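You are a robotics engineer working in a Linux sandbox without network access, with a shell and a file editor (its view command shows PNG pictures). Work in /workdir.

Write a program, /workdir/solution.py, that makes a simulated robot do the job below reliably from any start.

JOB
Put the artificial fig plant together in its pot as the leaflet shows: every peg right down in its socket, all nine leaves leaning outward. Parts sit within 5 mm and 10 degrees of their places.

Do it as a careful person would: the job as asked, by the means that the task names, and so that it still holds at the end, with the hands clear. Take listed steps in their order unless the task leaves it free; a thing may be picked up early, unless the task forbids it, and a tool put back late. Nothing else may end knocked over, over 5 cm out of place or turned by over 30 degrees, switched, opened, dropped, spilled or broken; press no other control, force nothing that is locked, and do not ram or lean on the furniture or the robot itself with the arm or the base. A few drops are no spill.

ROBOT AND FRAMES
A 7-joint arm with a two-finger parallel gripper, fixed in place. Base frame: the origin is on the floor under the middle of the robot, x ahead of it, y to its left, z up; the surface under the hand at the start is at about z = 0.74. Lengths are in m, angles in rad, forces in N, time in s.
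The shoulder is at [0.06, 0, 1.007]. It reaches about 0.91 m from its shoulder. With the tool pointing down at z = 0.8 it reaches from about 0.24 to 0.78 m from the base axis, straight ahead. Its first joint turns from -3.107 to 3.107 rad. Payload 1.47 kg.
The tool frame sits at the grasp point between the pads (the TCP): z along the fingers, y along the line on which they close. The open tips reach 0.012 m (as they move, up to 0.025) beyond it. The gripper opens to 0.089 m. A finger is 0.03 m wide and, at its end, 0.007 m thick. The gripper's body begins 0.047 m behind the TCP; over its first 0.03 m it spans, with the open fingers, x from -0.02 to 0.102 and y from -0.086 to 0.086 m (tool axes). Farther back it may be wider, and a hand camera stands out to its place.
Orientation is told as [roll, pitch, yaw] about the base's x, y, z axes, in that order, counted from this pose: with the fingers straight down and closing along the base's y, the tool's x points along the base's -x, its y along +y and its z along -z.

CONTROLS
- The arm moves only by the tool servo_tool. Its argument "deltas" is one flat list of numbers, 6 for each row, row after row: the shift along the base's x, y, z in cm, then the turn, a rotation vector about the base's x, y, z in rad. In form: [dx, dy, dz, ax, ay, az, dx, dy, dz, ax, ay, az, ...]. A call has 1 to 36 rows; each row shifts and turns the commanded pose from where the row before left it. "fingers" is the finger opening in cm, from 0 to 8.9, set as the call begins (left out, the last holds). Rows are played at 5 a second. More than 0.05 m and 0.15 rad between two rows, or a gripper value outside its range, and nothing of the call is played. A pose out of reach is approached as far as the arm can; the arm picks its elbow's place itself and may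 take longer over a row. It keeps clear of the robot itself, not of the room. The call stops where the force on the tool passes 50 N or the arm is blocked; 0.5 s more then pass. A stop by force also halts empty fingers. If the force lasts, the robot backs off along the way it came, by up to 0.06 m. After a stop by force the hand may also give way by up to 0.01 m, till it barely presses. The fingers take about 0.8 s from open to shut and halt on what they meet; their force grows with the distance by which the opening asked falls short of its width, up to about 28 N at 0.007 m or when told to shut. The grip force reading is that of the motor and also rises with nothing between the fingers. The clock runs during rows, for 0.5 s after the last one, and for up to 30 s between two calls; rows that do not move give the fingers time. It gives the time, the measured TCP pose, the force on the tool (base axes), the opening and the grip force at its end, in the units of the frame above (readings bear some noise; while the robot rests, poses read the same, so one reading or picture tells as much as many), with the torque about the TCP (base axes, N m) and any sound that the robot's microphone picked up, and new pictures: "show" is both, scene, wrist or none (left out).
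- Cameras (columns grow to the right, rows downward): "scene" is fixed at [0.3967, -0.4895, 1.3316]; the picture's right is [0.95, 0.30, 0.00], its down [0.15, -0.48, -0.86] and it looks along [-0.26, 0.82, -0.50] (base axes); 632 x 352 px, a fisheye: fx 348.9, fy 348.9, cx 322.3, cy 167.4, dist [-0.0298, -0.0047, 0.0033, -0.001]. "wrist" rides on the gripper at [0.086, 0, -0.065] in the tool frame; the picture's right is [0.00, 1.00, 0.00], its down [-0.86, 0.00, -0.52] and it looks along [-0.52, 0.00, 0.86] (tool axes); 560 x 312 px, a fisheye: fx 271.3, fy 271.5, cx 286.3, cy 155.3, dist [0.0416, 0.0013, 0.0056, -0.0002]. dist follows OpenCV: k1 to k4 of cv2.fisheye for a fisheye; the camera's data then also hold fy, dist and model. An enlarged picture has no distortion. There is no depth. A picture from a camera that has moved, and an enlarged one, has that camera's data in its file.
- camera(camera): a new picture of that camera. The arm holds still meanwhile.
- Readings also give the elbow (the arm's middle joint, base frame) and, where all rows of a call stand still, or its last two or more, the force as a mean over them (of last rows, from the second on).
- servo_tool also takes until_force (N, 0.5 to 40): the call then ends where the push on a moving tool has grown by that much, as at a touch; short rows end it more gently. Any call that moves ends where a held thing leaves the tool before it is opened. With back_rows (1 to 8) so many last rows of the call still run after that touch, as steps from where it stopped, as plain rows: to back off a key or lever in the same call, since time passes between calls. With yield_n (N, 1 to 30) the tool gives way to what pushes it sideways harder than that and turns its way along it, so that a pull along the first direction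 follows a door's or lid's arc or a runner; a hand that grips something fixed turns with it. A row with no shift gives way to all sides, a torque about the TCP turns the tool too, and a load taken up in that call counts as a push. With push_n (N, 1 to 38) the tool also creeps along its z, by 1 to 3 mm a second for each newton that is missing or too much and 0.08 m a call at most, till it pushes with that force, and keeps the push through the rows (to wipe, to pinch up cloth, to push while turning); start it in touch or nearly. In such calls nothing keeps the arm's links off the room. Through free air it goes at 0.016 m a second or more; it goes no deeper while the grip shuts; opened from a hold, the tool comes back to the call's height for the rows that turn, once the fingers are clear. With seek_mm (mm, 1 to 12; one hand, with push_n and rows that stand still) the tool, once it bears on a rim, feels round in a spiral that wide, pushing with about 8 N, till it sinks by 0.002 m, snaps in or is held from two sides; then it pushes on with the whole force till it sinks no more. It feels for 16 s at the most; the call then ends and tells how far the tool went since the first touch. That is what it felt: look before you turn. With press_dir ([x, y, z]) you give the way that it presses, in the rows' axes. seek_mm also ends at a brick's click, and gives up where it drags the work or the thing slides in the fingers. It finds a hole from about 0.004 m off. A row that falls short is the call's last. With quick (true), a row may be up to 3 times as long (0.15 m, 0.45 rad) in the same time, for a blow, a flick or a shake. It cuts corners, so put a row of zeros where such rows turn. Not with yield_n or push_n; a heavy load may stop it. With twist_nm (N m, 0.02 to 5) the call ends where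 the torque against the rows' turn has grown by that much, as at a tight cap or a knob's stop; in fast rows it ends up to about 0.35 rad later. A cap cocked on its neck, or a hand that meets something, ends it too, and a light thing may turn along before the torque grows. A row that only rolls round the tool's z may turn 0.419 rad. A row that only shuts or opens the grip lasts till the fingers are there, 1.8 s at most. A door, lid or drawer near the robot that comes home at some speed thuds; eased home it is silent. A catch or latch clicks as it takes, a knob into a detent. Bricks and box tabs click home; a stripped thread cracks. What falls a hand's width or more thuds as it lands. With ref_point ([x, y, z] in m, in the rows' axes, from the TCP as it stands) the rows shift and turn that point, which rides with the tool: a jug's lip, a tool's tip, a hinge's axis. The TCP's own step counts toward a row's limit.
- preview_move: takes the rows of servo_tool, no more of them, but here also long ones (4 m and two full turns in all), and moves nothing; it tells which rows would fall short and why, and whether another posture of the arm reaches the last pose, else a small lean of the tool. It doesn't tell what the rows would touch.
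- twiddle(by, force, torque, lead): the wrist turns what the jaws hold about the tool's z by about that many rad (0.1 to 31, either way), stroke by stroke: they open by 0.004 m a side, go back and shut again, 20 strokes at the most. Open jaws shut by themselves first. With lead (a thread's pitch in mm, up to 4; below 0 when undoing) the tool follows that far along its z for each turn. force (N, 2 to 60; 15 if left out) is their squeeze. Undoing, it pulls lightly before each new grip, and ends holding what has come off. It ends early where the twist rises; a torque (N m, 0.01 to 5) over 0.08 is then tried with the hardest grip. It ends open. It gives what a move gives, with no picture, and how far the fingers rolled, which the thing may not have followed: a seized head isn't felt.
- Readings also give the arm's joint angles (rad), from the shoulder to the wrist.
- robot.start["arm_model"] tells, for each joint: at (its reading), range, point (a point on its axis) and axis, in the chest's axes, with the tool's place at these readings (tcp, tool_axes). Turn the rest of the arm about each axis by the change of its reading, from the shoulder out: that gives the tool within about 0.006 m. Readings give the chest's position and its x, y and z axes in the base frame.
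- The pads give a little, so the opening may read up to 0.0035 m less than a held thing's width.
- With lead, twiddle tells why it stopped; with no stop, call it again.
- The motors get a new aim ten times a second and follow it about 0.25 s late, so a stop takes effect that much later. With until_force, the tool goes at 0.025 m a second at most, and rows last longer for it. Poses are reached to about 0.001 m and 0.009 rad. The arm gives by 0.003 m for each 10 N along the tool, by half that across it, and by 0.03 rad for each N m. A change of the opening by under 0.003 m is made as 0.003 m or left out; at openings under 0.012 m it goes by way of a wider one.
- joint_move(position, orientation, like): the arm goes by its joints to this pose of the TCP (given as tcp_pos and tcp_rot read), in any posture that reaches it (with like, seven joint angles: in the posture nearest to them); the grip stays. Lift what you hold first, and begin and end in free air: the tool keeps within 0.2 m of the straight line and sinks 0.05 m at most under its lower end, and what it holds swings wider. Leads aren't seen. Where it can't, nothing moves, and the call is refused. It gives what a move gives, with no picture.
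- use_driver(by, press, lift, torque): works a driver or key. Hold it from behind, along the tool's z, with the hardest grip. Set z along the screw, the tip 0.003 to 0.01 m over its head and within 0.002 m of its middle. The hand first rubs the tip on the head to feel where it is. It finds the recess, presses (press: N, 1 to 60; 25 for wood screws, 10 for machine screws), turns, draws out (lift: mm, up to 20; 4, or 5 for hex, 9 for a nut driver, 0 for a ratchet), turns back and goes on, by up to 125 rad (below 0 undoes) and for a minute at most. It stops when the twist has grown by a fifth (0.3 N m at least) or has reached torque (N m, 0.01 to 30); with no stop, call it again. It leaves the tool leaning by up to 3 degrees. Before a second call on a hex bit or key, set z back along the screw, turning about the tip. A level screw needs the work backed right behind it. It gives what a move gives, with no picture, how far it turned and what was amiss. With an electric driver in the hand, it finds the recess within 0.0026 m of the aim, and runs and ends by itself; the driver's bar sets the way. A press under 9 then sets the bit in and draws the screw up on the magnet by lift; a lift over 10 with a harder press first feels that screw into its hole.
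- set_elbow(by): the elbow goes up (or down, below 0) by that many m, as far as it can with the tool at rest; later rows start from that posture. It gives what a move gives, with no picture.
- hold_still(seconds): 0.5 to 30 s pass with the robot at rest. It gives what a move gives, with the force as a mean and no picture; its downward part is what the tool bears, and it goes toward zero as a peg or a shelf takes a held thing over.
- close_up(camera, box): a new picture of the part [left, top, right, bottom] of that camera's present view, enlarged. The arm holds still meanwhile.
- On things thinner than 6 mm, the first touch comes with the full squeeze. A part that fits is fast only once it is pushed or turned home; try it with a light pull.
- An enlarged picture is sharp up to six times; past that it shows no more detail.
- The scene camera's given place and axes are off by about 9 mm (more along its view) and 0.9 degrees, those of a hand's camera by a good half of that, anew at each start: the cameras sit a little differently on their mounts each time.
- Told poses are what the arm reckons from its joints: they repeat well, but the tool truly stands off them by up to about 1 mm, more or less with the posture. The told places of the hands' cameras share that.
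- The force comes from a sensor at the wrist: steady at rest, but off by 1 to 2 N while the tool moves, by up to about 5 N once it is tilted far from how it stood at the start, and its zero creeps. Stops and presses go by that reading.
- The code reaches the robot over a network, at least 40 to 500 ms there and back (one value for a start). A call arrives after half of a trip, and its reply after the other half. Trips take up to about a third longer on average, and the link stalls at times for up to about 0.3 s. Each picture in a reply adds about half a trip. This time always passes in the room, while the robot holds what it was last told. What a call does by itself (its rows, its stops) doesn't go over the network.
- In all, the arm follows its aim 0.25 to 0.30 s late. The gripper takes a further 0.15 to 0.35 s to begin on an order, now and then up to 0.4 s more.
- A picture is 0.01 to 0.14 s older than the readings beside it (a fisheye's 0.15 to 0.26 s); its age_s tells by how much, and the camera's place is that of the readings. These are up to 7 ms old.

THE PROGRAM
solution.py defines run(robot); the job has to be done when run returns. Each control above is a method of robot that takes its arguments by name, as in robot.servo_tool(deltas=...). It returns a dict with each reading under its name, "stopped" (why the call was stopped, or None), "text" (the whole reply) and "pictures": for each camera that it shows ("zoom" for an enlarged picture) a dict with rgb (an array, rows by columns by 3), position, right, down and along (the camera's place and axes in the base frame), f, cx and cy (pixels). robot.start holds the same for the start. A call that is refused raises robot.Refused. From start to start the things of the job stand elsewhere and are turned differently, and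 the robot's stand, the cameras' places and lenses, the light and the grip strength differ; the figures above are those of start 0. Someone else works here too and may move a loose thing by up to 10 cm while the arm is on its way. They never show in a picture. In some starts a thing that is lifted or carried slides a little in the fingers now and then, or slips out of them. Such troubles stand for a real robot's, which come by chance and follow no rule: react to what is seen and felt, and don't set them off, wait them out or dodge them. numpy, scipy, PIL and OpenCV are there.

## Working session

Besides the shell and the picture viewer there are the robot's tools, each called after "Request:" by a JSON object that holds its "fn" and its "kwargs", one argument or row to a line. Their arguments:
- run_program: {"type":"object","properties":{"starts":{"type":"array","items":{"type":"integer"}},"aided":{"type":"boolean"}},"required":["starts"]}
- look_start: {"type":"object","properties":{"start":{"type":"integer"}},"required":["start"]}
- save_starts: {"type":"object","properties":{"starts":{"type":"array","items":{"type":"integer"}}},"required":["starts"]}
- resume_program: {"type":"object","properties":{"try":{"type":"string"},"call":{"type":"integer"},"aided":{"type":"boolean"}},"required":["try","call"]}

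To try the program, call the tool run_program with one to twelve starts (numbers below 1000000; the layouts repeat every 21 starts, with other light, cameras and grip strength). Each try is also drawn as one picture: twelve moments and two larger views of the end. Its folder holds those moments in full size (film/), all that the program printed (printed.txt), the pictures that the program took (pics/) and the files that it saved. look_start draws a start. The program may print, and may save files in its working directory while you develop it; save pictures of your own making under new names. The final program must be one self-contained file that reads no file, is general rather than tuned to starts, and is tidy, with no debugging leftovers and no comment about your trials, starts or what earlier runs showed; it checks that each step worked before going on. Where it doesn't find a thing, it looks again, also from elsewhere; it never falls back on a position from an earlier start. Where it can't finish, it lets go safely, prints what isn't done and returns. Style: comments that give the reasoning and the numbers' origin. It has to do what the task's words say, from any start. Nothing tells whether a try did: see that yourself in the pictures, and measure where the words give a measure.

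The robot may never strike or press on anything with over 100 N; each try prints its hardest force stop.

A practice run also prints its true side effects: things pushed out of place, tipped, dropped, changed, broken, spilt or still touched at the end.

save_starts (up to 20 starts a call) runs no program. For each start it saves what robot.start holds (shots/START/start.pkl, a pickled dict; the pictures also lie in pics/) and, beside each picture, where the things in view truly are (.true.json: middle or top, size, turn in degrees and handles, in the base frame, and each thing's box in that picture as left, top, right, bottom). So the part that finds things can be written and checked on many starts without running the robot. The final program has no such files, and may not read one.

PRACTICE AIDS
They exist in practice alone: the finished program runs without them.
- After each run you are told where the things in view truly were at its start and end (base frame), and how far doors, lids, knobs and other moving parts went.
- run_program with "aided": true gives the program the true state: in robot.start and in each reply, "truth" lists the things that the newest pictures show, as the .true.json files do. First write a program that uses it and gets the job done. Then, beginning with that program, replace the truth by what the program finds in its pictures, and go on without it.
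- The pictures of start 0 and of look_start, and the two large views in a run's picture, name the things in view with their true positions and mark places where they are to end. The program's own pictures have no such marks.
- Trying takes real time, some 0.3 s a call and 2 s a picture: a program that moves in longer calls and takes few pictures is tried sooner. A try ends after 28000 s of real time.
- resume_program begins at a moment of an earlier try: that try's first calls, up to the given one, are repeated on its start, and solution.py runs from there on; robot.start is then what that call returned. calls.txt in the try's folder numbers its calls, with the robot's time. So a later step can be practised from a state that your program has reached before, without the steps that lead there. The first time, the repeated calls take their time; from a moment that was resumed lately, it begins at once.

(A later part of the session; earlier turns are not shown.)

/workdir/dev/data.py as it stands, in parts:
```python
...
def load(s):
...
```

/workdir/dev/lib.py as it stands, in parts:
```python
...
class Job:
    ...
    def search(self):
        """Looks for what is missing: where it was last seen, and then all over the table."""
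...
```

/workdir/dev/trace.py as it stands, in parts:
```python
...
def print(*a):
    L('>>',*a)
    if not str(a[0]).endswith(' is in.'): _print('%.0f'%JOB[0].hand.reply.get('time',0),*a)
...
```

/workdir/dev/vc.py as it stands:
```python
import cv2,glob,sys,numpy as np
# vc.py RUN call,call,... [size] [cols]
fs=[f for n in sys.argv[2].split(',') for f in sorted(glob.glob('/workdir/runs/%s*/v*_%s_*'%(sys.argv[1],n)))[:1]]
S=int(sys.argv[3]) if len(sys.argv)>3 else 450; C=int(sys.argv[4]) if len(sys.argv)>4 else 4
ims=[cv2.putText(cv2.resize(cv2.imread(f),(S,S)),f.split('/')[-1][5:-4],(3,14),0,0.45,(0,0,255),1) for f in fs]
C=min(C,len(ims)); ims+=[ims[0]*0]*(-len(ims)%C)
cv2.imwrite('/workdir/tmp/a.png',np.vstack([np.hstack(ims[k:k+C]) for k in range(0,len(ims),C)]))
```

View /workdir/tmp/a.png

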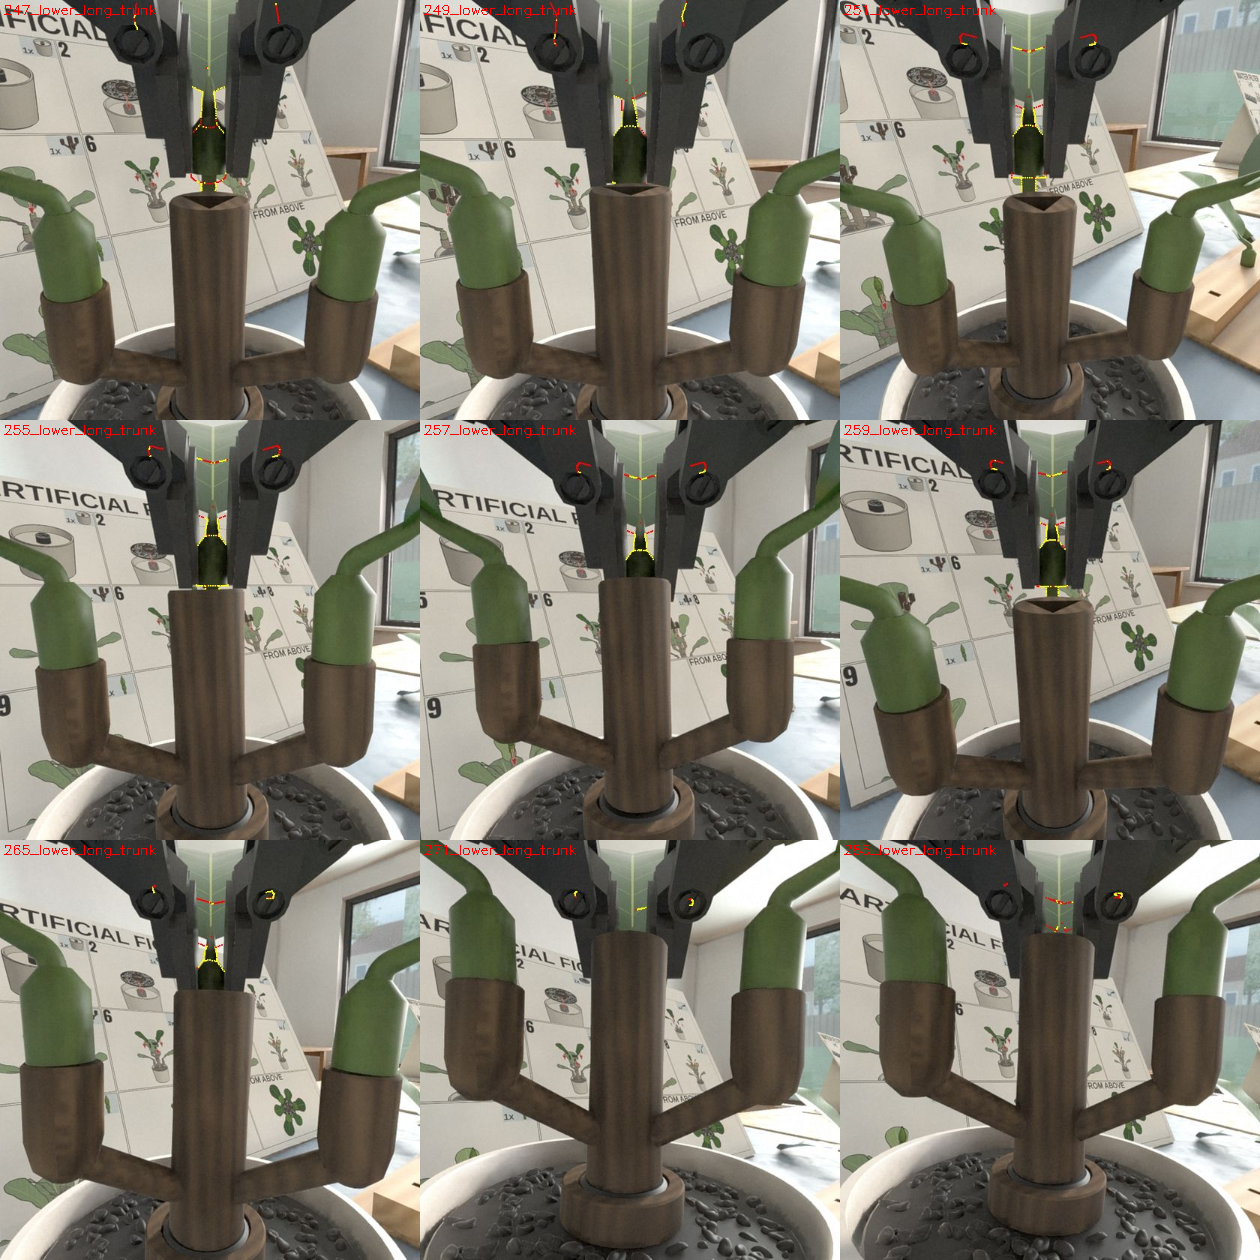

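```bash
cd /workdir; cat > dev/ins.py <<'E'
import sys,glob,re
# per insertion: part, grasp, pushes
rows=[]
for d in sorted(sum((glob.glob('runs/%s*'%p) for p in sys.argv[1:]),[])):
    cur=None; out=[]
    for l in open(d+'/log.txt'):
        m=re.search(r'#(\d+) PINCH (\w+ ?\w*) .*tilt (\d+) spin (-?\d+) pitch (-?\d+)',l)
        if m: cur=dict(n=m[1],name=m[2].strip(),tilt=m[3],spin=m[4],pitch=m[5],low=0,push=0,ins=0); out.append(cur)
        if cur is None: continue
        if ' INSERT' in l: cur['ins']+=1
        if ' LOWER' in l: cur['low']+=1
    print(d[5:],' '.join('%s%s:t%s,p%s,s%s=%d'%(c['name'][0].upper(),c['name'].split()[-1][0],c['tilt'],c['pitch'],c['spin'],c['low'])+('!!(#%s)'%c['n'] if c['low']!=1 else '') for c in out if c['ins']), 'parks',sum(not c['ins'] for c in out))
E
python dev/ins.py 021; sed -n '/^def refit/,/^def /p' src/b_sight.py
```

```text
021_start42 Gb:t0,p-0,s120=1 Lt:t71,p-30,s-60=1 Ll:t40,p20,s-0=1 Ll:t38,p20,s-0=2!!(#202) Ll:t30,p15,s-0=1 Mt:t0,p-0,s160=1 Ml:t3,p10,s-0=1 Ml:t51,p25,s-0=2!!(#312) Ml:t52,p25,s-0=1 St:t0,p-0,s180=1 Sl:t3,p15,s-0=1 Sl:t61,p15,s-0=0!!(#421) Sl:t61,p15,s-0=1 Sl:t61,p15,s-0=1 Bb:t0,p-0,s120=1 parks 5
021_start44 Gb:t1,p-0,s80=1 Lt:t0,p-0,s140=1 Ll:t40,p20,s-0=1 Ll:t3,p10,s-0=1 Ll:t42,p40,s-0=5!!(#234) parks 2
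021_start45 Gb:t1,p-0,s120=1 Lt:t0,p-0,s100=1 Ll:t40,p45,s10=1 Ll:t3,p10,s-0=1 Ll:t40,p20,s-0=1 Mt:t65,p30,s40=1 Ml:t3,p15,s-0=1 Ml:t51,p25,s-0=1 Ml:t51,p25,s-0=2!!(#678) St:t90,p40,s120=1 Sl:t60,p20,s-0=1 Sl:t61,p15,s-0=1 Sl:t61,p15,s-0=1 Bb:t0,p-0,s-20=1 parks 8
021_start46 Gb:t0,p-0,s-80=6!!(#62) parks 6
021_start47 Gb:t1,p-0,s-120=1 Lt:t0,p-0,s60=1 Ll:t41,p20,s-0=1 Ll:t3,p10,s-0=1 Ll:t3,p20,s-0=1 Mt:t0,p-0,s80=1 Ml:t2,p15,s-0=1 Ml:t3,p15,s-0=3!!(#309) Ml:t51,p25,s-0=1 St:t0,p-10,s-160=1 Sl:t60,p25,s-0=1 Sl:t61,p15,s-0=1 Sl:t61,p15,s-0=1 Bb:t0,p-0,s-80=1 parks 4
021_start48 Gb:t0,p-0,s-20=1 Lt:t0,p-0,s20=1 Ll:t41,p20,s-0=1 Ll:t3,p10,s-0=1 Ll:t40,p20,s-0=1 Mt:t0,p-0,s-20=1 Ml:t52,p30,s-0=1 Ml:t43,p20,s-0=1 Ml:t51,p25,s-0=1 St:t0,p20,s120=1 Sl:t3,p20,s-0=1 Sl:t60,p15,s-0=1 Sl:t61,p15,s-0=1 Bb:t0,p-0,s-80=1 parks 4
021_start49 Gb:t0,p-0,s-80=1 Lt:t0,p-0,s-0=1 Ll:t45,p20,s-0=1 Ll:t3,p10,s-0=7!!(#262) Ll:t40,p20,s-0=1 Ll:t43,p15,s-20=3!!(#503) Mt:t0,p-0,s60=1 Ml:t54,p25,s-0=1 Ml:t54,p15,s-0=1 parks 1
021_start50 Gb:t1,p-0,s20=1 Lt:t0,p-0,s180=1 Ll:t40,p20,s-0=2!!(#123) Ll:t3,p10,s-0=1 Ll:t41,p40,s10=2!!(#181) Ll:t41,p30,s-0=1 Mt:t0,p-0,s-0=1 Ml:t3,p15,s-0=1 Ml:t3,p15,s-0=1 Ml:t3,p15,s-0=1 St:t0,p-0,s20=1 parks 0
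021_start51 Gb:t0,p-0,s180=1 Lt:t70,p30,s140=1 Ll:t37,p20,s-0=1 Ll:t3,p10,s-0=1 Ll:t41,p20,s-10=3!!(#224) Mt:t0,p-0,s20=1 Ml:t52,p15,s-0=1 Ml:t51,p25,s-0=1 Ml:t52,p25,s-0=1 St:t0,p-0,s-120=1 Sl:t49,p20,s-0=1 Sl:t61,p15,s-0=1 Sl:t61,p15,s-0=1 Bb:t0,p-0,s-120=1 parks 3
021_start52 Gb:t0,p-0,s140=1 Lt:t0,p-10,s80=1 Ll:t3,p10,s-0=1 Ll:t3,p10,s-0=2!!(#186) Ll:t44,p20,s-0=1 Mt:t0,p-0,s-40=1 Ml:t52,p25,s-0=1 Ml:t42,p20,s-0=1 Ml:t51,p25,s-0=1 St:t0,p-0,s120=1 Sl:t49,p25,s-0=1 Sl:t49,p20,s-0=1 Sl:t61,p15,s-0=1 Bb:t0,p-0,s160=1 parks 2
def refit(thing, views, others, tries, pivot=None):
    """Like fit, with ever wider tries (sigma, reach) until one agrees well. A wider one has to be clearly better."""
    start, results = thing.T, []
    for sigma, reach in tries:
        thing.T = start
        results.append((fit(thing, views, others, sigma, reach, pivot), thing.T))
        if results[-1][0] > 0.8:
            break
    agrees, thing.T = results[np.argmax([a - 0.08 * k for k, (a, _) in enumerate(results)])]
    return agrees


def may_hide(front, back, view):
```

```bash
cd /workdir; cat src/b_sight.py
```

```text
# ---------------------------------------------------------------- pictures and outline fitting

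# Where the wrist camera is said to sit on the tool. It is truly some millimetres off; see Hand.calibrate.
MOUNT = pose(rot((0, -31.13 * DEG, 0)) @ rot((0, 0, np.pi / 2)), (0.086, 0, -0.065))


def sample(image, u):
    return cv2.remap(image, u[..., 0].astype(np.float32), u[..., 1].astype(np.float32), cv2.INTER_LINEAR,
                     borderMode=cv2.BORDER_REPLICATE)


class View:
    """A wrist picture with its lens, the camera's pose and the opening of the fingers that show in it."""

    def __init__(self, picture, opening, error):
        u, _, v = np.linalg.svd(np.array([picture['right'], picture['down'], picture['along']]).T)
        self.told = pose(u @ v, picture['position'])
        self.tool = self.told @ inv(MOUNT)
        self.T = self.told @ error
        self.opening, self.cover = opening, None
        self.f = np.array([picture['f'], picture.get('fy', picture['f'])])
        self.centre = np.array([picture['cx'], picture['cy']])
        self.dist = picture.get('dist')
        self.rgb = np.asarray(picture['rgb'])[..., :3]
        self.size = np.array(self.rgb.shape[1::-1])
        # The square root gives edges in the shade about as much weight as those in the light.
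        self.soft = cv2.GaussianBlur(np.sqrt(self.rgb.astype(np.float32) / 255), (0, 0), 0.8)

    def pixels(self, X):
        """Camera axes to pixels."""
        if self.dist is None:
            return X[..., :2] / np.maximum(X[..., 2:], 1e-4) * self.f + self.centre
        r = np.hypot(X[..., 0], X[..., 1]) + 1e-12
        t = np.arctan2(r, X[..., 2])
        k, t2 = self.dist, t * t
        bent = t * (1 + t2 * (k[0] + t2 * (k[1] + t2 * (k[2] + t2 * k[3]))))
        return X[..., :2] * (bent / r)[..., None] * self.f + self.centre

    def project(self, X):
        return self.pixels(apply(inv(self.T), X))

    def shows(self, u, margin=3):
        return ((u > margin) & (u < self.size - 1 - margin)).all(-1)

    def fingers(self):
        """The poses of the two fingers in the tool's axes."""
        return [turn(z=a) @ shift(0, self.opening / 2, tip_reach(self.opening)) for a in (0, np.pi)]

    def handed(self):
        """Which pixels the fingers and their links may cover."""
        if self.cover is None:
            self.cover = np.zeros(self.rgb.shape[:2], np.uint8)
            signs = np.array([(x, y, z) for x in (-1, 1) for y in (-1, 1) for z in (-1, 1)])
            for middle, half, rounding, _ in list(zip(*hand_boxes(self.opening)))[:7]:
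                for side in (-1, 1):
                    corners = (middle + signs * (half + rounding * np.array([1, 0, 1]) + 1.5 * MM)) * (1, side, 1)
                    cv2.fillConvexPoly(self.cover, cv2.convexHull(self.project(apply(self.tool, corners)).astype(np.int32)), 1)
        return self.cover > 0

    def covered(self, things):
        """Which pixels of a fisheye picture these things take up."""
        mask = np.zeros(self.rgb.shape[:2], np.uint8)
        for thing in things:
            u = self.project(thing.cloud(2.5 * MM))
            u = u[self.shows(u, 0)].round().astype(int)
            mask[u[:, 1], u[:, 0]] = 1
        return cv2.dilate(mask, np.ones((5, 5))) > 0

    def screen(self, things):
        """Triangles (camera axes) of the fingers and of these things: what may stand in front of an edge."""
        placed = [(FINGER, self.tool @ F) for F in self.fingers()] + [(t.shape, t.T) for t in things]
        return np.concatenate([apply(inv(self.T) @ T, shape.facing(apply(inv(T), self.T[:3, 3])))
                               for shape, T in placed])


def hidden(X, tris):
    """Which points lie behind a triangle (all in camera axes)."""
    tris = tris[(tris[:, :, 2] > 0.003).all(1)]
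    flat, spots = tris[..., :2] / tris[..., 2:], X[:, :2] / np.maximum(X[:, 2:], 1e-4)
    tris = tris[((flat.max(1) >= spots.min(0)) & (flat.min(1) <= spots.max(0))).all(1)]
    a, b, c = tris[:, 0], tris[:, 1], tris[:, 2]
    normal = np.cross(b - a, c - a)
    depth = (normal * a).sum(1)
    rays = X.astype(np.float32)

    def along(v):
        return rays @ (v * np.sign(depth)[:, None]).astype(np.float32).T

    within = (along(np.cross(a, b)) > 0) & (along(np.cross(b, c)) > 0) & (along(np.cross(c, a)) > 0)
    nearly = (1 - 0.3 * MM / norm(X))[:, None].astype(np.float32)  # an edge does not hide itself
    return (within & (along(normal) * nearly > np.abs(depth).astype(np.float32))).any(1)


class Trace:
    """A mesh's visible outline in one view, with the picture's edges that lie across it within `reach`."""
    PEAKS = 5

    def __init__(self, view, shape, C, screen, reach, count):
        eye = inv(C)[:3, 3]
        points, along, silhouette, piece = shape.outline(eye, count)
        X = apply(C, points)
        keep = view.shows(view.pixels(X)) & (X[:, 2] > 0.01)
        if keep.any():
            keep[keep] = ~hidden(X[keep], np.concatenate([apply(C, shape.facing(eye)), screen]))
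        self.view, self.points, self.silhouette, self.piece = view, points[keep], silhouette[keep], piece[keep]
        if not keep.any():
            return
        X = X[keep]
        self.u = view.pixels(X)
        tangent = unit(view.pixels(X + along[keep] @ C[:3, :3].T * 1e-4) - self.u)
        self.normal = np.c_[-tangent[:, 1], tangent[:, 0]]
        self.pixel = norm(X) / view.f[0]  # metres per pixel
        span = int(np.clip(reach / np.median(self.pixel), 3, 90)) + 2
        s = np.arange(-span, span + 1.0)
        line = self.u[:, None] + self.normal[:, None] * s[:, None]
        profile = sum(sample(view.soft, line + tangent[:, None] * aside) for aside in (-1.5, 0, 1.5)) / 3
        slope = norm(profile[:, 2:] - profile[:, :-2])
        peak = np.where((slope[:, 1:-1] >= slope[:, :-2]) & (slope[:, 1:-1] > slope[:, 2:]), slope[:, 1:-1], 0)
        j = np.argsort(-peak, axis=1)[:, :self.PEAKS]
        a, b, c = (np.take_along_axis(slope, j + k, 1) for k in range(3))
        between = np.clip(0.5 * (a - c) / np.minimum(a - 2 * b + c, -1e-9), -1, 1)
        self.offset = (s[j + 2] + between) * self.pixel[:, None]
        # Grain gives slopes of about 0.01; a clear edge 0.04 and more.
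        height = np.take_along_axis(peak, j, 1)
        self.weight = np.clip((height - 0.012) / 0.03, 0, 1) * (0.6 + 0.4 * np.minimum(height / 0.15, 1))

    def hits(self):
        """For each point, whether an edge lies on it (to a pixel and the mesh's own 0.15 mm)."""
        return ((np.abs(self.offset) < self.pixel[:, None] + 0.15 * MM) & (self.weight > 0.1)).any(1)


def align(links, sigma, reach, starts=60, count=700):
    """Finds the parameters that lay meshes on the edges in pictures.

    links: (view, shape, place, screen), where place(x) gives the mesh's pose in the camera's axes.
    sigma: how far each parameter may be from zero. reach: how far an outline may be from its edge at first.
    Each round shares every outline point out among the edges near it and solves for x, with a narrowing
    sense of "near". The first round sets out from many guesses, as wood grain and veins make false edges.
    Returns x and the traces at x.
    """
    random = np.random.default_rng(0)
    sigma = np.asarray(sigma, float)
    x = np.zeros(len(sigma))
    reaches = [reach] + [r for r in (reach / 2, 2.5 * MM, 1 * MM) if r < 0.7 * reach and r <= max(reach / 2, MM)]
    for reach in reaches + [0]:
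        traces = [(Trace(view, shape, place(x), screen, reach, count), place) for view, shape, place, screen in links]
        traces = [(t, place) for t, place in traces if len(t.points)]
        if not traces or not reach:
            break
        J = np.concatenate([np.stack([
            ((t.view.pixels(apply(place(x + step), t.points)) - t.u) * t.normal).sum(1) * t.pixel * 1e3
            for step in np.diag(sigma) * 1e-3], 1) for t, place in traces])
        offset, weight, pixel = (np.concatenate([getattr(t, name) for t, _ in traces])
                                 for name in ('offset', 'weight', 'pixel'))
        floor = 0.5 * pixel + 0.05 * MM
        z = random.normal(size=(starts, len(x)))
        z *= np.minimum(1, 0.6 * reach / (np.sqrt(((z @ J.T) ** 2).mean(1)) + 1e-9))[:, None]
        z[0] = 0
        pairs = (J[:, :, None] * J[:, None]).reshape(len(J), -1)
        for near in np.geomspace(reach / (4 if starts > 1 else 2.5), reach / 12, 7):
            spread = np.maximum(near, floor)
            miss = (offset - (z @ J.T)[..., None]) / spread[:, None]
            share = weight * np.exp(-0.5 * np.minimum(miss * miss, 60))
            # Neighbouring points err together, so about one in ten counts as a measurement.
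            trust = 0.1 / (share.sum(2) + 0.2) / (0.5 * spread + 0.5 * floor) ** 2
            A = ((trust * share.sum(2)) @ pairs).reshape(len(z), len(x), len(x)) + np.eye(len(x))
            z = np.linalg.solve(A, ((trust * (share * offset).sum(2)) @ J - x / sigma)[..., None])[..., 0]
        score = share.max(2).sum(1) - 0.003 * len(J) * ((z + x / sigma) ** 2).sum(1)
        x = x + z[score.argmax()] * sigma
        starts = max(1, starts // 8)
    return x, [t for t, _ in traces]


def agreement(traces, pieces=None):
    """The share of the visible silhouette that lies on an edge; too little in sight counts as none."""
    hits = [t.hits()[t.silhouette & (True if pieces is None else np.isin(t.piece, pieces))] for t in traces]
    return sum(h.sum() for h in hits) / max(sum(map(len, hits)), 25)


def fit(thing, views, others, sigma, reach, pivot=None, riders=(), **how):
    """Moves a thing's pose onto its outline in the views, and returns the agreement.

    sigma: shifts (mm) and turns (degrees) that are likely, along and about the axes of `pivot` (a pose in
    the thing's axes; its middle if left out). riders: things on it, whose outlines count too; they are not moved.
    """
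    pivot = pose(p=thing.shape.middle) if pivot is None else pivot
    before = thing.T @ pivot
    links = [(view, piece.shape, lambda x, C=inv(view.T) @ before, after=inv(before) @ piece.T: C @ twist(x) @ after,
              view.screen([t for t in others if t is not piece and may_hide(t, piece, view)]))
             for view in views for piece in [thing, *riders]]
    x, thing.traces = align(links, np.multiply(sigma, [MM] * 3 + [DEG] * 3), reach, **how)
    thing.T = before @ twist(x) @ inv(pivot)
    return agreement(thing.traces)


def refit(thing, views, others, tries, pivot=None):
    """Like fit, with ever wider tries (sigma, reach) until one agrees well. A wider one has to be clearly better."""
    start, results = thing.T, []
    for sigma, reach in tries:
        thing.T = start
        results.append((fit(thing, views, others, sigma, reach, pivot), thing.T))
        if results[-1][0] > 0.8:
            break
    agrees, thing.T = results[np.argmax([a - 0.08 * k for k, (a, _) in enumerate(results)])]
    return agrees


def may_hide(front, back, view):
    a, b = front.middle - view.T[:3, 3], back.middle - view.T[:3, 3]
    nearest = b * np.clip(a @ b / (b @ b), 0, 1)
    return norm(a - nearest) < front.shape.radius + back.shape.radius
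```

```bash
cd /workdir; cat > dev/insd.py <<'E'
import sys,glob,re
# compact story of one take+insert starting at a PINCH call
for a in sys.argv[1:]:
    r,n=a.split(':'); on=False; s=''
    for l in open(glob.glob('runs/%s*'%r)[0]+'/log.txt'):
        l=l.replace('np.float64','').replace(', ',',')
        if '#%s PINCH'%n in l: on=True; print('==',r,l.strip()[:90]); continue
        if not on: continue
        if ' TAKE' in l or 'PARK' in l or 'REVIEW' in l: break
        m=re.search(r'#(\d+)\s+offset (\[.*\]) rot (\[.*\])',l)
        if m: s+=' #%s o%s r%s'%(m[1],[round(x,1) for x in eval(m[2])],[round(x) for x in eval(m[3])])
        m=re.search(r'fit (\w+ ?\w*) r([\d.]+) a ([\d.]+)',l)
        if m and (float(m[3])<0.8): s+=' (%s%s %s)'%(m[1].split()[-1][0],m[2][:-2],m[3])
        m=re.search(r'truth (.*leaf|.*bed) (\[.*\]) (\d+)',l)
        if m and 0: s+=' T%s'%m[3]
        m=re.search(r"servo.*until_force': (\d+)\} p (\[.*?\]) F (\[.*?\]) w ([\d.]+) (.*)",l)
        if m and m[5].strip(): s+=' PUSH%s z%.1f'%(m[1],eval(m[2])[2]*1000)
        if 'LOWER' in l: s+='\n  LOWER'
        if '>>' in l or 'sits' in l: s+='\n  '+l.strip()[:110]
    print(s.replace(', ',','))
E
python dev/insd.py 021_start42:202 021_start42:312 021_start45:678 021_start47:309 021_start49:262 021_start49:503 021_start50:123 021_start50:181 021_start51:224 021_start52:186
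```

```text
== 021_start42 423.0 #202 PINCH large leaf [0.649 0.205 0.752] tilt 38 spin -0 pitch 20
 (l2 0.77) (l8 0.79) (l2 0.71) (l8 0.74) #207 o[0.2,-1.4,93.8] r[0,0,-1] (l2 0.77) (l8 0.78) #209 o[1.1,0.5,24.2] r[0,-1,1]
  LOWER (l2 0.72) (l8 0.73) #211 o[0.2,-0.1,17.8] r[0,0,0] PUSH5 z918.1 (l2 0.68) (l8 0.50) #213 o[-0.1,-0.4,11.7] r[0,1,0]
  LOWER (l2 0.55) (l8 0.79) #215 o[2.2,0.9,15.6] r[0,-4,0] (l2 0.74) (l8 0.76) #217 o[0.0,0.2,18.1] r[0,0,0] PUSH5 z905.2 (l2 0.64) (l8 0.44) #219 o[-0.5,-0.5,0.6] r[0,-2,0]
  457.9 #222   sits large leaf [0.07,-0.18,0.3,1.25,4.72,0.16] lean 6.8
  457.9 #222 >> The large leaf is in.
== 021_start42 619.0 #312 PINCH medium leaf [ 0.588 -0.603  0.748] tilt 51 spin -0 pitch 25
 #317 o[-1.1,-0.6,101.4] r[0,0,-1] #319 o[0.4,-0.6,25.0] r[0,1,0]
  LOWER #321 o[0.8,-0.2,17.5] r[0,-1,0] #323 o[-0.4,-0.1,17.4] r[0,0,0] PUSH5 z972.8 #325 o[-0.2,0.5,13.9] r[1,-1,0]
  LOWER #327 o[-0.2,0.5,16.3] r[-1,1,-1] #329 o[-0.3,0.1,17.5] r[0,1,0] PUSH5 z958.3 (l2 0.79) (l8 0.71) #331 o[-0.6,0.1,-0.1] r[0,-2,1]
  658.1 #334   sits medium leaf [0.06,-0.06,0.42,-0.25,3.64,-0.19] lean 4.4
  658.1 #334 >> The medium leaf is in.
== 021_start45 1282.8 #678 PINCH medium leaf [ 0.616 -0.061  0.751] tilt 51 spin -0 pitch 25
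 #684 o[-0.7,-0.8,103.9] r[0,0,-1] (l2 0.79) #686 o[0.3,0.0,24.5] r[-1,0,0]
  LOWER #688 o[-0.0,0.5,17.8] r[0,0,0] #690 o[0.3,-0.8,16.8] r[0,0,0] #692 o[-0.4,0.8,17.8] r[0,0,0] PUSH5 z972.3 #694 o[1.2,-0.2,11.1] r[0,0,1]
  LOWER (l2 0.63) #696 o[3.0,-0.3,15.4] r[0,1,-2] #698 o[-0.2,0.2,17.4] r[0,0,0] PUSH5 z958.9 #700 o[-0.5,-0.7,-0.1] r[-1,-2,0]
  1327.9 #703   sits medium leaf [0.03,-0.04,0.38,0.12,2.86,0.46] lean 2.7
  1327.9 #703 >> The medium leaf is in.
== 021_start47 517.2 #309 PINCH medium leaf [0.681 0.191 0.766] tilt 3 spin -0 pitch 15
 #315 o[-0.5,1.2,101.1] r[-1,0,0] #317 o[0.4,0.3,24.3] r[0,1,0]
  LOWER #319 o[0.1,-0.5,17.8] r[0,0,0] (l2 0.78) (l8 0.75) #321 o[0.9,0.1,17.7] r[0,0,0] #323 o[-0.1,0.7,16.6] r[0,0,0] PUSH5 z975.5 #325 o[-1.6,0.6,14.6] r[1,-2,0]
  LOWER #327 o[0.7,-0.6,15.4] r[-1,2,0] #329 o[0.8,0.2,17.4] r[0,1,0] #331 o[-0.0,-0.1,17.2] r[0,-1,-1] PUSH5 z975.0 #333 o[0.1,-0.3,13.8] r[2,-2,0]
  LOWER #335 o[-0.0,0.5,16.5] r[-2,6,0] (l2 0.78) #337 o[-0.8,0.0,17.3] r[0,4,0] #339 o[0.3,-0.4,17.1] r[0,4,-1] PUSH5 z960.8 #341 o[-0.7,0.6,0.4] r[2,2,1]
  565.3 #344   sits medium leaf [0.03,-0.05,0.24,0.24,4.16,-0.36] lean 5.4
  565.3 #344 >> The medium leaf is in.
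== 021_start49 465.0 #262 PINCH large leaf [0.639 0.37  0.766] tilt 3 spin -0 pitch 10
 (l2 0.70) #267 o[-0.6,-0.6,94.9] r[0,1,-5] (l2 0.67) (l8 0.69) #269 o[0.5,-0.7,24.8] r[0,0,2]
  LOWER (l2 0.68) (l8 0.69) #271 o[-0.5,-0.3,17.8] r[0,0,-1] PUSH5 z919.8 (l2 0.65) (l8 0.71) #273 o[0.6,-0.1,11.8] r[0,0,-2]
  LOWER (l2 0.61) (l8 0.70) #275 o[2.0,0.3,15.1] r[0,-2,-2] (l2 0.68) (l8 0.70) #277 o[0.0,-0.2,17.7] r[0,0,0] PUSH5 z918.8 (l2 0.68) (l8 0.72) #279 o[-0.4,-0.6,13.2] r[0,-2,0]
  LOWER (l2 0.68) (l8 0.69) #281 o[-0.6,-0.2,16.6] r[-1,4,-1] PUSH5 z918.9 (l2 0.65) (l8 0.67) #283 o[-2.4,-1.0,14.9] r[1,2,0]
  LOWER (l2 0.63) (l8 0.67) #285 o[2.2,1.0,16.7] r[-1,-4,0] (l2 0.66) (l8 0.68) #287 o[1.4,0.7,16.6] r[-1,-3,0] (l2 0.69) (l8 0.67) #289 o[2.0,0.4,16.9] r[0,-3,0] PUSH5 z917.1 (l2 0.68) (l8 0.69) #291 o[-1.5,-0.7,14.3] r[1,-7,0]
  LOWER (l2 0.67) (l8 0.68) #293 o[1.0,-0.7,17.3] r[0,0,0] (l2 0.68) (l8 0.69) #295 o[0.2,-0.9,17.4] r[1,2,0] (l2 0.67) (l8 0.69) #297 o[-1.6,-0.8,16.2] r[0,0,-2] PUSH5 z918.9 (l2 0.67) (l8 0.68) #299 o[-2.4,-1.0,15.4] r[0,-1,-1]
  LOWER (l2 0.67) (l8 0.69) #301 o[0.8,1.0,17.0] r[1,0,0] (l2 0.64) (l8 0.68) #303 o[0.4,0.9,17.0] r[0,0,0] PUSH5 z921.1 (l2 0.65) (l8 0.65) #305 o[0.3,0.8,16.9] r[0,0,0]
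  LOWER (l2 0.66) (l8 0.64) #307 o[1.3,2.0,15.8] r[-3,3,2] (l2 0.66) (l8 0.69) #309 o[-0.1,-0.1,17.1] r[0,0,0] (l2 0.64) (l8 0.67) #311 o[-0.1,-0.8,17.4] r[0,0,0] PUSH5 z920.0 (l2 0.67) (l8 0.69) #313 o[-0.1,-0.8,13.8] r[0,-2,1]
  524.2 #313   sits large leaf [0.04,-0.15,0.35,0.71,3.16,0.08] lean 5.0
  524.2 #313 >> Setback: the large leaf does not go in.
== 021_start49 886.7 #503 PINCH large leaf [0.329 0.411 0.753] tilt 43 spin -20 pitch 15
 (l2 0.77) (l8 0.78) (l2 0.74) (l8 0.77) #508 o[-0.8,-0.2,98.0] r[0,0,0] (l2 0.74) (l8 0.79) #510 o[0.7,-0.3,24.3] r[0,0,0]
  LOWER (l2 0.75) (l8 0.76) #512 o[-0.4,0.5,17.4] r[0,1,0] (l2 0.73) (l8 0.77) #514 o[-0.1,0.5,17.4] r[0,0,0] (l2 0.74) (l8 0.77) #516 o[0.1,-0.5,17.3] r[0,0,0] PUSH5 z917.9 (l2 0.74) (l8 0.73) #518 o[0.8,-0.5,11.4] r[0,0,0]
  LOWER (l2 0.70) (l8 0.70) #520 o[-3.0,1.1,16.3] r[1,-1,1] (l2 0.65) (l8 0.71) #522 o[0.4,-0.5,17.0] r[-1,1,-1] (l2 0.68) (l8 0.72) #524 o[-0.0,0.1,17.4] r[0,0,0] PUSH5 z918.4 (l2 0.68) (l8 0.71) #526 o[-3.3,0.9,15.6] r[0,-3,0]
  LOWER (l2 0.67) (l8 0.76) #528 o[5.6,-2.2,16.1] r[0,3,0] (l2 0.75) (l8 0.77) #530 o[1.2,0.3,16.8] r[0,5,0] (l2 0.74) (l8 0.76) #532 o[-0.4,-0.5,17.0] r[0,4,0] PUSH5 z910.2 (l2 0.73) (l8 0.75) #534 o[-1.1,-0.1,5.2] r[-1,2,-1] PUSH8 z905.0 (l2 0.71) (l8 0.71) #536 o[-1.6,0.5,1.2] r[1,2,0] (l2 0.69) (l8 0.72) #538 o[-1.8,0.5,0.9] r[1,2,0]
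  938.0 #541   sits large leaf [-1.3,0.3,0.93,0.65,1.76,0.23] lean 3.9
  938.0 #541 >> The large leaf is in.
== 021_start50 228.4 #123 PINCH large leaf [0.657 0.231 0.753] tilt 40 spin -0 pitch 20
 (l2 0.79) #128 o[-0.3,0.7,50.5] r[0,0,0] (l2 0.78) #130 o[0.2,-0.6,24.4] r[0,0,0]
  LOWER (l2 0.79) #132 o[-0.1,0.3,18.0] r[0,-1,0] PUSH5 z917.8 #134 o[1.0,-0.2,13.4] r[0,-1,0]
  LOWER (l2 0.77) #136 o[-0.3,0.5,17.4] r[0,0,0] (l2 0.78) #138 o[0.5,0.2,17.2] r[0,0,0] PUSH5 z903.4 (l2 0.74) (l8 0.76) #140 o[-0.8,0.1,0.4] r[0,-3,0]
  258.7 #143   sits large leaf [0.06,-0.05,0.53,0.38,3.15,-0.29] lean 5.8
  258.7 #143 >> The large leaf is in.
== 021_start50 324.6 #181 PINCH large leaf [0.637 0.436 0.752] tilt 41 spin 10 pitch 40
 (l2 0.52) (l8 0.52) #187 o[-0.6,-0.9,100.1] r[0,1,0] (l2 0.54) (l8 0.55) #189 o[0.8,0.6,25.0] r[0,0,0]
  LOWER (l2 0.53) (l8 0.50) #191 o[0.9,0.2,17.4] r[0,0,0] (l2 0.52) (l8 0.50) #193 o[-0.0,-0.1,17.4] r[0,0,0] PUSH5 z917.5 (l2 0.48) (l8 0.54) #195 o[0.3,-0.9,12.7] r[-1,-1,-2]
  LOWER (l2 0.23) (l8 0.45) #197 o[-1.9,-0.2,14.6] r[2,2,-2] (l2 0.44) (l8 0.45)
  357.8 #199   sits large leaf [0.04,-0.21,0.33,0.76,4.45,-0.62] lean 6.3
  357.8 #199 >> Setback: the large leaf is not seen as it was gripped.
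== 021_start51 385.8 #224 PINCH large leaf [0.442 0.426 0.753] tilt 41 spin -10 pitch 20
 (l2 0.76) (l8 0.74) (l2 0.64) (l8 0.77) #229 o[0.7,0.2,97.0] r[0,0,1] (l2 0.62) (l8 0.75) #231 o[0.3,-0.4,24.5] r[0,1,0]
  LOWER (l2 0.61) (l8 0.70) #233 o[-0.7,0.4,17.6] r[0,0,0] (l2 0.59) (l8 0.71) #235 o[0.4,-0.9,17.4] r[0,0,0] (l2 0.61) (l8 0.72) #237 o[0.3,0.1,17.3] r[0,0,0] PUSH5 z918.9 (l2 0.56) (l8 0.70) #239 o[1.3,-0.0,12.3] r[1,-3,0]
  LOWER (l2 0.59) (l8 0.71) #241 o[1.6,-0.0,14.0] r[-1,2,1] (l2 0.70) (l8 0.72) #243 o[0.7,-0.1,17.7] r[0,0,0] (l2 0.72) (l8 0.71) #245 o[-0.1,0.2,17.5] r[0,0,0] PUSH5 z918.8 (l2 0.67) (l8 0.67) #247 o[0.0,0.1,12.5] r[1,-1,0]
  LOWER (l2 0.60) (l8 0.63) #249 o[-1.5,0.1,16.9] r[0,4,0] (l2 0.57) (l8 0.66) #251 o[3.8,-1.0,14.8] r[0,2,1] (l2 0.68) (l8 0.71) #253 o[0.3,-0.2,16.8] r[1,6,0] PUSH5 z905.3 (l2 0.65) (l8 0.64) #255 o[0.0,-0.1,-0.6] r[0,1,1]
  429.5 #258   sits large leaf [0.01,-0.11,0.22,0.88,3.31,0.08] lean 3.3
  429.5 #258 >> The large leaf is in.
== 021_start52 389.4 #186 PINCH large leaf [0.451 0.203 0.766] tilt 3 spin -0 pitch 10
 (l2 0.76) (l8 0.74) #192 o[-0.4,-0.8,94.4] r[0,0,0] (l2 0.77) (l8 0.74) #194 o[-0.2,-0.5,25.1] r[0,0,0]
  LOWER (l2 0.75) (l8 0.70) #196 o[0.4,0.5,17.0] r[0,0,0] (l2 0.75) (l8 0.71) #198 o[-0.2,-0.1,17.9] r[0,0,0] PUSH5 z919.7 (l2 0.73) (l8 0.65) #200 o[0.2,-0.3,12.2] r[0,1,0]
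  LOWER (l2 0.63) (l8 0.76) #202 o[1.5,-0.6,15.6] r[0,-2,0] (l2 0.75) (l8 0.68) #204 o[-0.6,0.1,17.6] r[0,0,0] (l2 0.75) (l8 0.68) #206 o[0.8,0.2,17.5] r[0,0,0] PUSH5 z906.1 (l2 0.69) (l8 0.63) #208 o[-0.8,0.1,0.5] r[0,-1,0]
  434.1 #211   sits large leaf [0.06,0.17,0.36,-0.29,3.05,-0.34] lean 4.5
  434.1 #211 >> The large leaf is in.
```

```bash
cd /workdir; ls runs/021_start49 | grep -v "^v[0-9]" | head -40; ls runs/021_start49/pics | sed -n '300,306p'; ls runs/021_start49/pics | wc -l; sed -n '262,266p' runs/021_start49/calls.txt | cut -c1-300; cat dev/aid.py | head -30; python - <<'E'
import json,glob
f=sorted(glob.glob('shots/*/pics/*wrist.true.json'))[0]
d=json.load(open(f)); print(f); 
for t in (d if isinstance(d,list) else d.get('things',d))[:6]: print(t)
E
```

```text
calls.txt
film
film.png
log.txt
pics
printed.txt
solution.py
start0.pkl
state_154.pkl
state_165.pkl
state_193.pkl
state_223.pkl
state_249.pkl
state_313.pkl
state_321.pkl
state_444.pkl
state_471.pkl
state_490.pkl
state_541.pkl
state_549.pkl
state_572.pkl
state_600.pkl
state_626.pkl
state_737.pkl
state_824.pkl
wide.pkl
352_zoom.png
354_zoom.json
354_zoom.png
357_zoom.json
357_zoom.png
363_zoom.json
363_zoom.png
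788
262 465.0 s servo_tool
263 466.3 s servo_tool
264 468.5 s servo_tool
265 468.6 s close_up
266 476.5 s servo_tool
# ---- development helpers
import pickle, time, os
def overlay(view,traces,z=1,flip=True):
    im=cv2.resize((255*(view.rgb/255.)**0.75).astype(np.uint8),None,fx=z,fy=z,interpolation=cv2.INTER_CUBIC)
    for t in traces:
        if t.view is view:
            for u,h in zip(t.u,t.hits()):
                x,y=np.round((u+0.5)*z-0.5).astype(int); im[y:y+2,x:x+2]=(255,255,0) if h else (255,0,0)
    return np.ascontiguousarray(im[::-1,::-1] if flip else im)
NSHOT=[0]
def shot(name,view,things=()):
    NSHOT[0]+=1
    cv2.imwrite('v%03d_%s.jpg'%(NSHOT[0],name.replace(' ','_')),overlay(view,[t for th in things for t in getattr(th,'traces',[])])[...,::-1])
def six(T): return np.round(np.r_[T[:3,3]/MM,rotvec(T[:3,:3])/DEG],2).tolist()
def from_truth(t):
    n=t['name']; c=np.array(t['centre']); R=turn(z=t['yaw']*DEG)
    if 'leaflet' in n: return Thing('leaflet',None,shift(c[0],c[1],0.74)@R@turn(z=np.pi/2))
    if 'holder' in n: return Thing('holder',None,shift(c[0],c[1],0.74)@R@turn(z=np.pi/2))
    if 'pot' in n: return Thing('pot',None,shift(c[0],c[1],0.74)@R@turn(z=60*DEG))
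    if 'gravel' in n: return Thing('gravel',None,shift(c[0],c[1],c[2]-0.008))
    if 'bud' in n: return Thing('bud',None,shift(c[0],c[1],c[2]-0.0185))
    if 'trunk' in n:
        th=Thing('trunk',LENGTHS.index(n.split()[0])); m=apply(turn(z=60*DEG),th.shape.corners); m=(m.min(0)+m.max(0))/2
        th.T=shift(*c)@R@shift(*-m)@turn(z=60*DEG); return th
    if 'leaf' in n:
        th=Thing('leaf',SIZES.index(n.split()[0])); th.T=shift(*c)@R@turn(y=t['tilt']*DEG)@shift(*-th.shape.middle); return th
shots/0/pics/000_wrist.true.json
{'name': 'white plant pot', 'centre': [0.506, -0.116, 0.784], 'size': [0.103, 0.103, 0.089], 'yaw': 167.0, 'tilt': 0, 'foot_top_z': [0.74, 0.829], 'box': [139, 115, 214, 198]}
{'name': 'gravel bed', 'centre': [0.31, -0.133, 0.748], 'size': [0.089, 0.089, 0.016], 'yaw': 79.0, 'tilt': 0, 'foot_top_z': [0.74, 0.756], 'box': [126, -18, 196, 55]}
{'name': 'long trunk piece', 'centre': [0.354, 0.009, 0.782], 'size': [0.067, 0.076, 0.084], 'yaw': -137.0, 'tilt': 0, 'foot_top_z': [0.74, 0.824], 'box': [231, 27, 296, 90]}
{'name': 'large plastic leaf', 'centre': [0.626, 0.038, 0.744], 'size': [0.119, 0.076, 0.098], 'yaw': 125.0, 'tilt': 41, 'foot_top_z': [0.668, 0.82], 'box': [248, 174, 320, 221]}
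{'name': 'large plastic leaf', 'centre': [0.588, 0.196, 0.747], 'size': [0.119, 0.076, 0.098], 'yaw': -172.0, 'tilt': 39, 'foot_top_z': [0.671, 0.822], 'box': [349, 146, 393, 214]}
{'name': 'large plastic leaf', 'centre': [0.541, 0.312, 0.757], 'size': [0.119, 0.076, 0.098], 'yaw': 175.0, 'tilt': 31, 'foot_top_z': [0.684, 0.829], 'box': [416, 128, 466, 196]}
```

```bash
cd /workdir; python dev/vc.py 021_start49 259,261,264,267,271,273,277,279,313 420 3; dev/lg 021_start49 "#2(5[2-9]|6[0-9]) " 150 | grep -v "@"
```

```text
 454.8 #253 fit large leaf r6.0 a 0.83 [0.31,0.18,0.14,0.15,-0.81,-0.22]
 454.8 #254 servo 5 {'fingers': 2.03} p [0.6253,0.3727,0.8412] F [0.1,0.0,0.0] w 0.0198 
 456.9 #255 fit large leaf r4.0 a 0.86 [0.83,0.96] [0.09,0.09,-0.01,0.11,0.05,0.07]
 456.9 #256 servo 7 {'until_force': 10} p [0.6295,0.3722,0.8121] F [0.2,-0.1,0.3] w 0.0198 
 459.6 #257 fit large leaf r2.0 a 0.82 [0.82,0.81] [-0.04,-0.08,-0.35,-0.24,-0.35,-0.23]
 459.6 #258 servo 5 {'until_force': 10} p [0.6302,0.372,0.7959] F [0.3,0.0,0.0] w 0.0198 
 461.7 #259 fit large leaf r1.5 a 0.81 [0.83,0.76] [-0.08,-0.08,0.22,0.04,0.15,0.09]
 461.7 #260 servo 4 {'until_force': 10} p [0.6306,0.3719,0.797] F [0.2,0.0,0.1] w 0.0198 
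 463.4 #261 fit large leaf r1.5 a 0.82 [0.83,0.77] [0.42,0.34,-0.36,0.18,-0.1,0.02]
 463.4 #262 servo 4 {'until_force': 10} p [0.6315,0.371,0.7959] F [0.5,0.1,-0.3] w 0.0198 
 465.0 #262 PINCH large leaf [0.639 0.37 0.766] tilt 3 spin -0 pitch 10
 465.0 #263 servo 1 {'fingers': 0.0} p [0.6314,0.371,0.7959] F [0.4,0.3,-0.2] w 0.0125 
 466.3 #264 servo 8 {} p [0.6331,0.3709,0.8408] F [0.2,0.1,0.0] w 0.0125 
 466.3 #264 truth large plastic leaf [0.694,0.355,0.842] 4
 468.5 #265 fit large leaf r2.0 a 0.81 [0.29,-0.05,-0.02,-0.69,0.64,1.07]
 468.5 #265 INSERT
 468.5 #266 servo 35 {} p [0.4884,0.1004,1.0031] F [-0.2,-0.8,0.0] w 0.0125 
 468.5 #266 truth large plastic leaf [0.429,0.12,1.01] 3
 476.5 #267 fit long trunk r5.0 a 0.94 [-0.52,-0.06,0.27,0.21,0.11,0.01]
 476.5 #267 fit large leaf r2.0 a 0.70 [0.31,-0.07,-0.01,-0.86,0.58,0.81]
 476.5 #267 fit large leaf r8.0 a 0.80 [0.36,-0.08,1.05,3.86,2.24,3.26]
 476.5 #267 offset [-0.56,-0.57,94.91] rot [-0.4,1.4,-4.7]
 476.5 #268 servo 12 {'until_force': 10} p [0.4858,0.1,0.9324] F [-0.1,-0.9,0.0] w 0.0125 
 476.5 #268 truth large plastic leaf [0.426,0.115,0.941] 4
 480.8 #269 fit long trunk r3.0 a 0.96 [-0.07,-0.36,-0.33,-0.23,0.19,-0.04]
 480.8 #269 fit large leaf r2.0 a 0.67 [-0.03,0.04,-0.01,-2.16,-0.43,-1.26]
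 480.8 #269 fit large leaf r8.0 a 0.69 [0.01,0.03,-0.08,1.26,-0.5,0.05]
 480.8 #269 offset [0.48,-0.73,24.78] rot [-0.1,-0.3,2.2]
 480.8 #269 LOWER (0,0,0)
```

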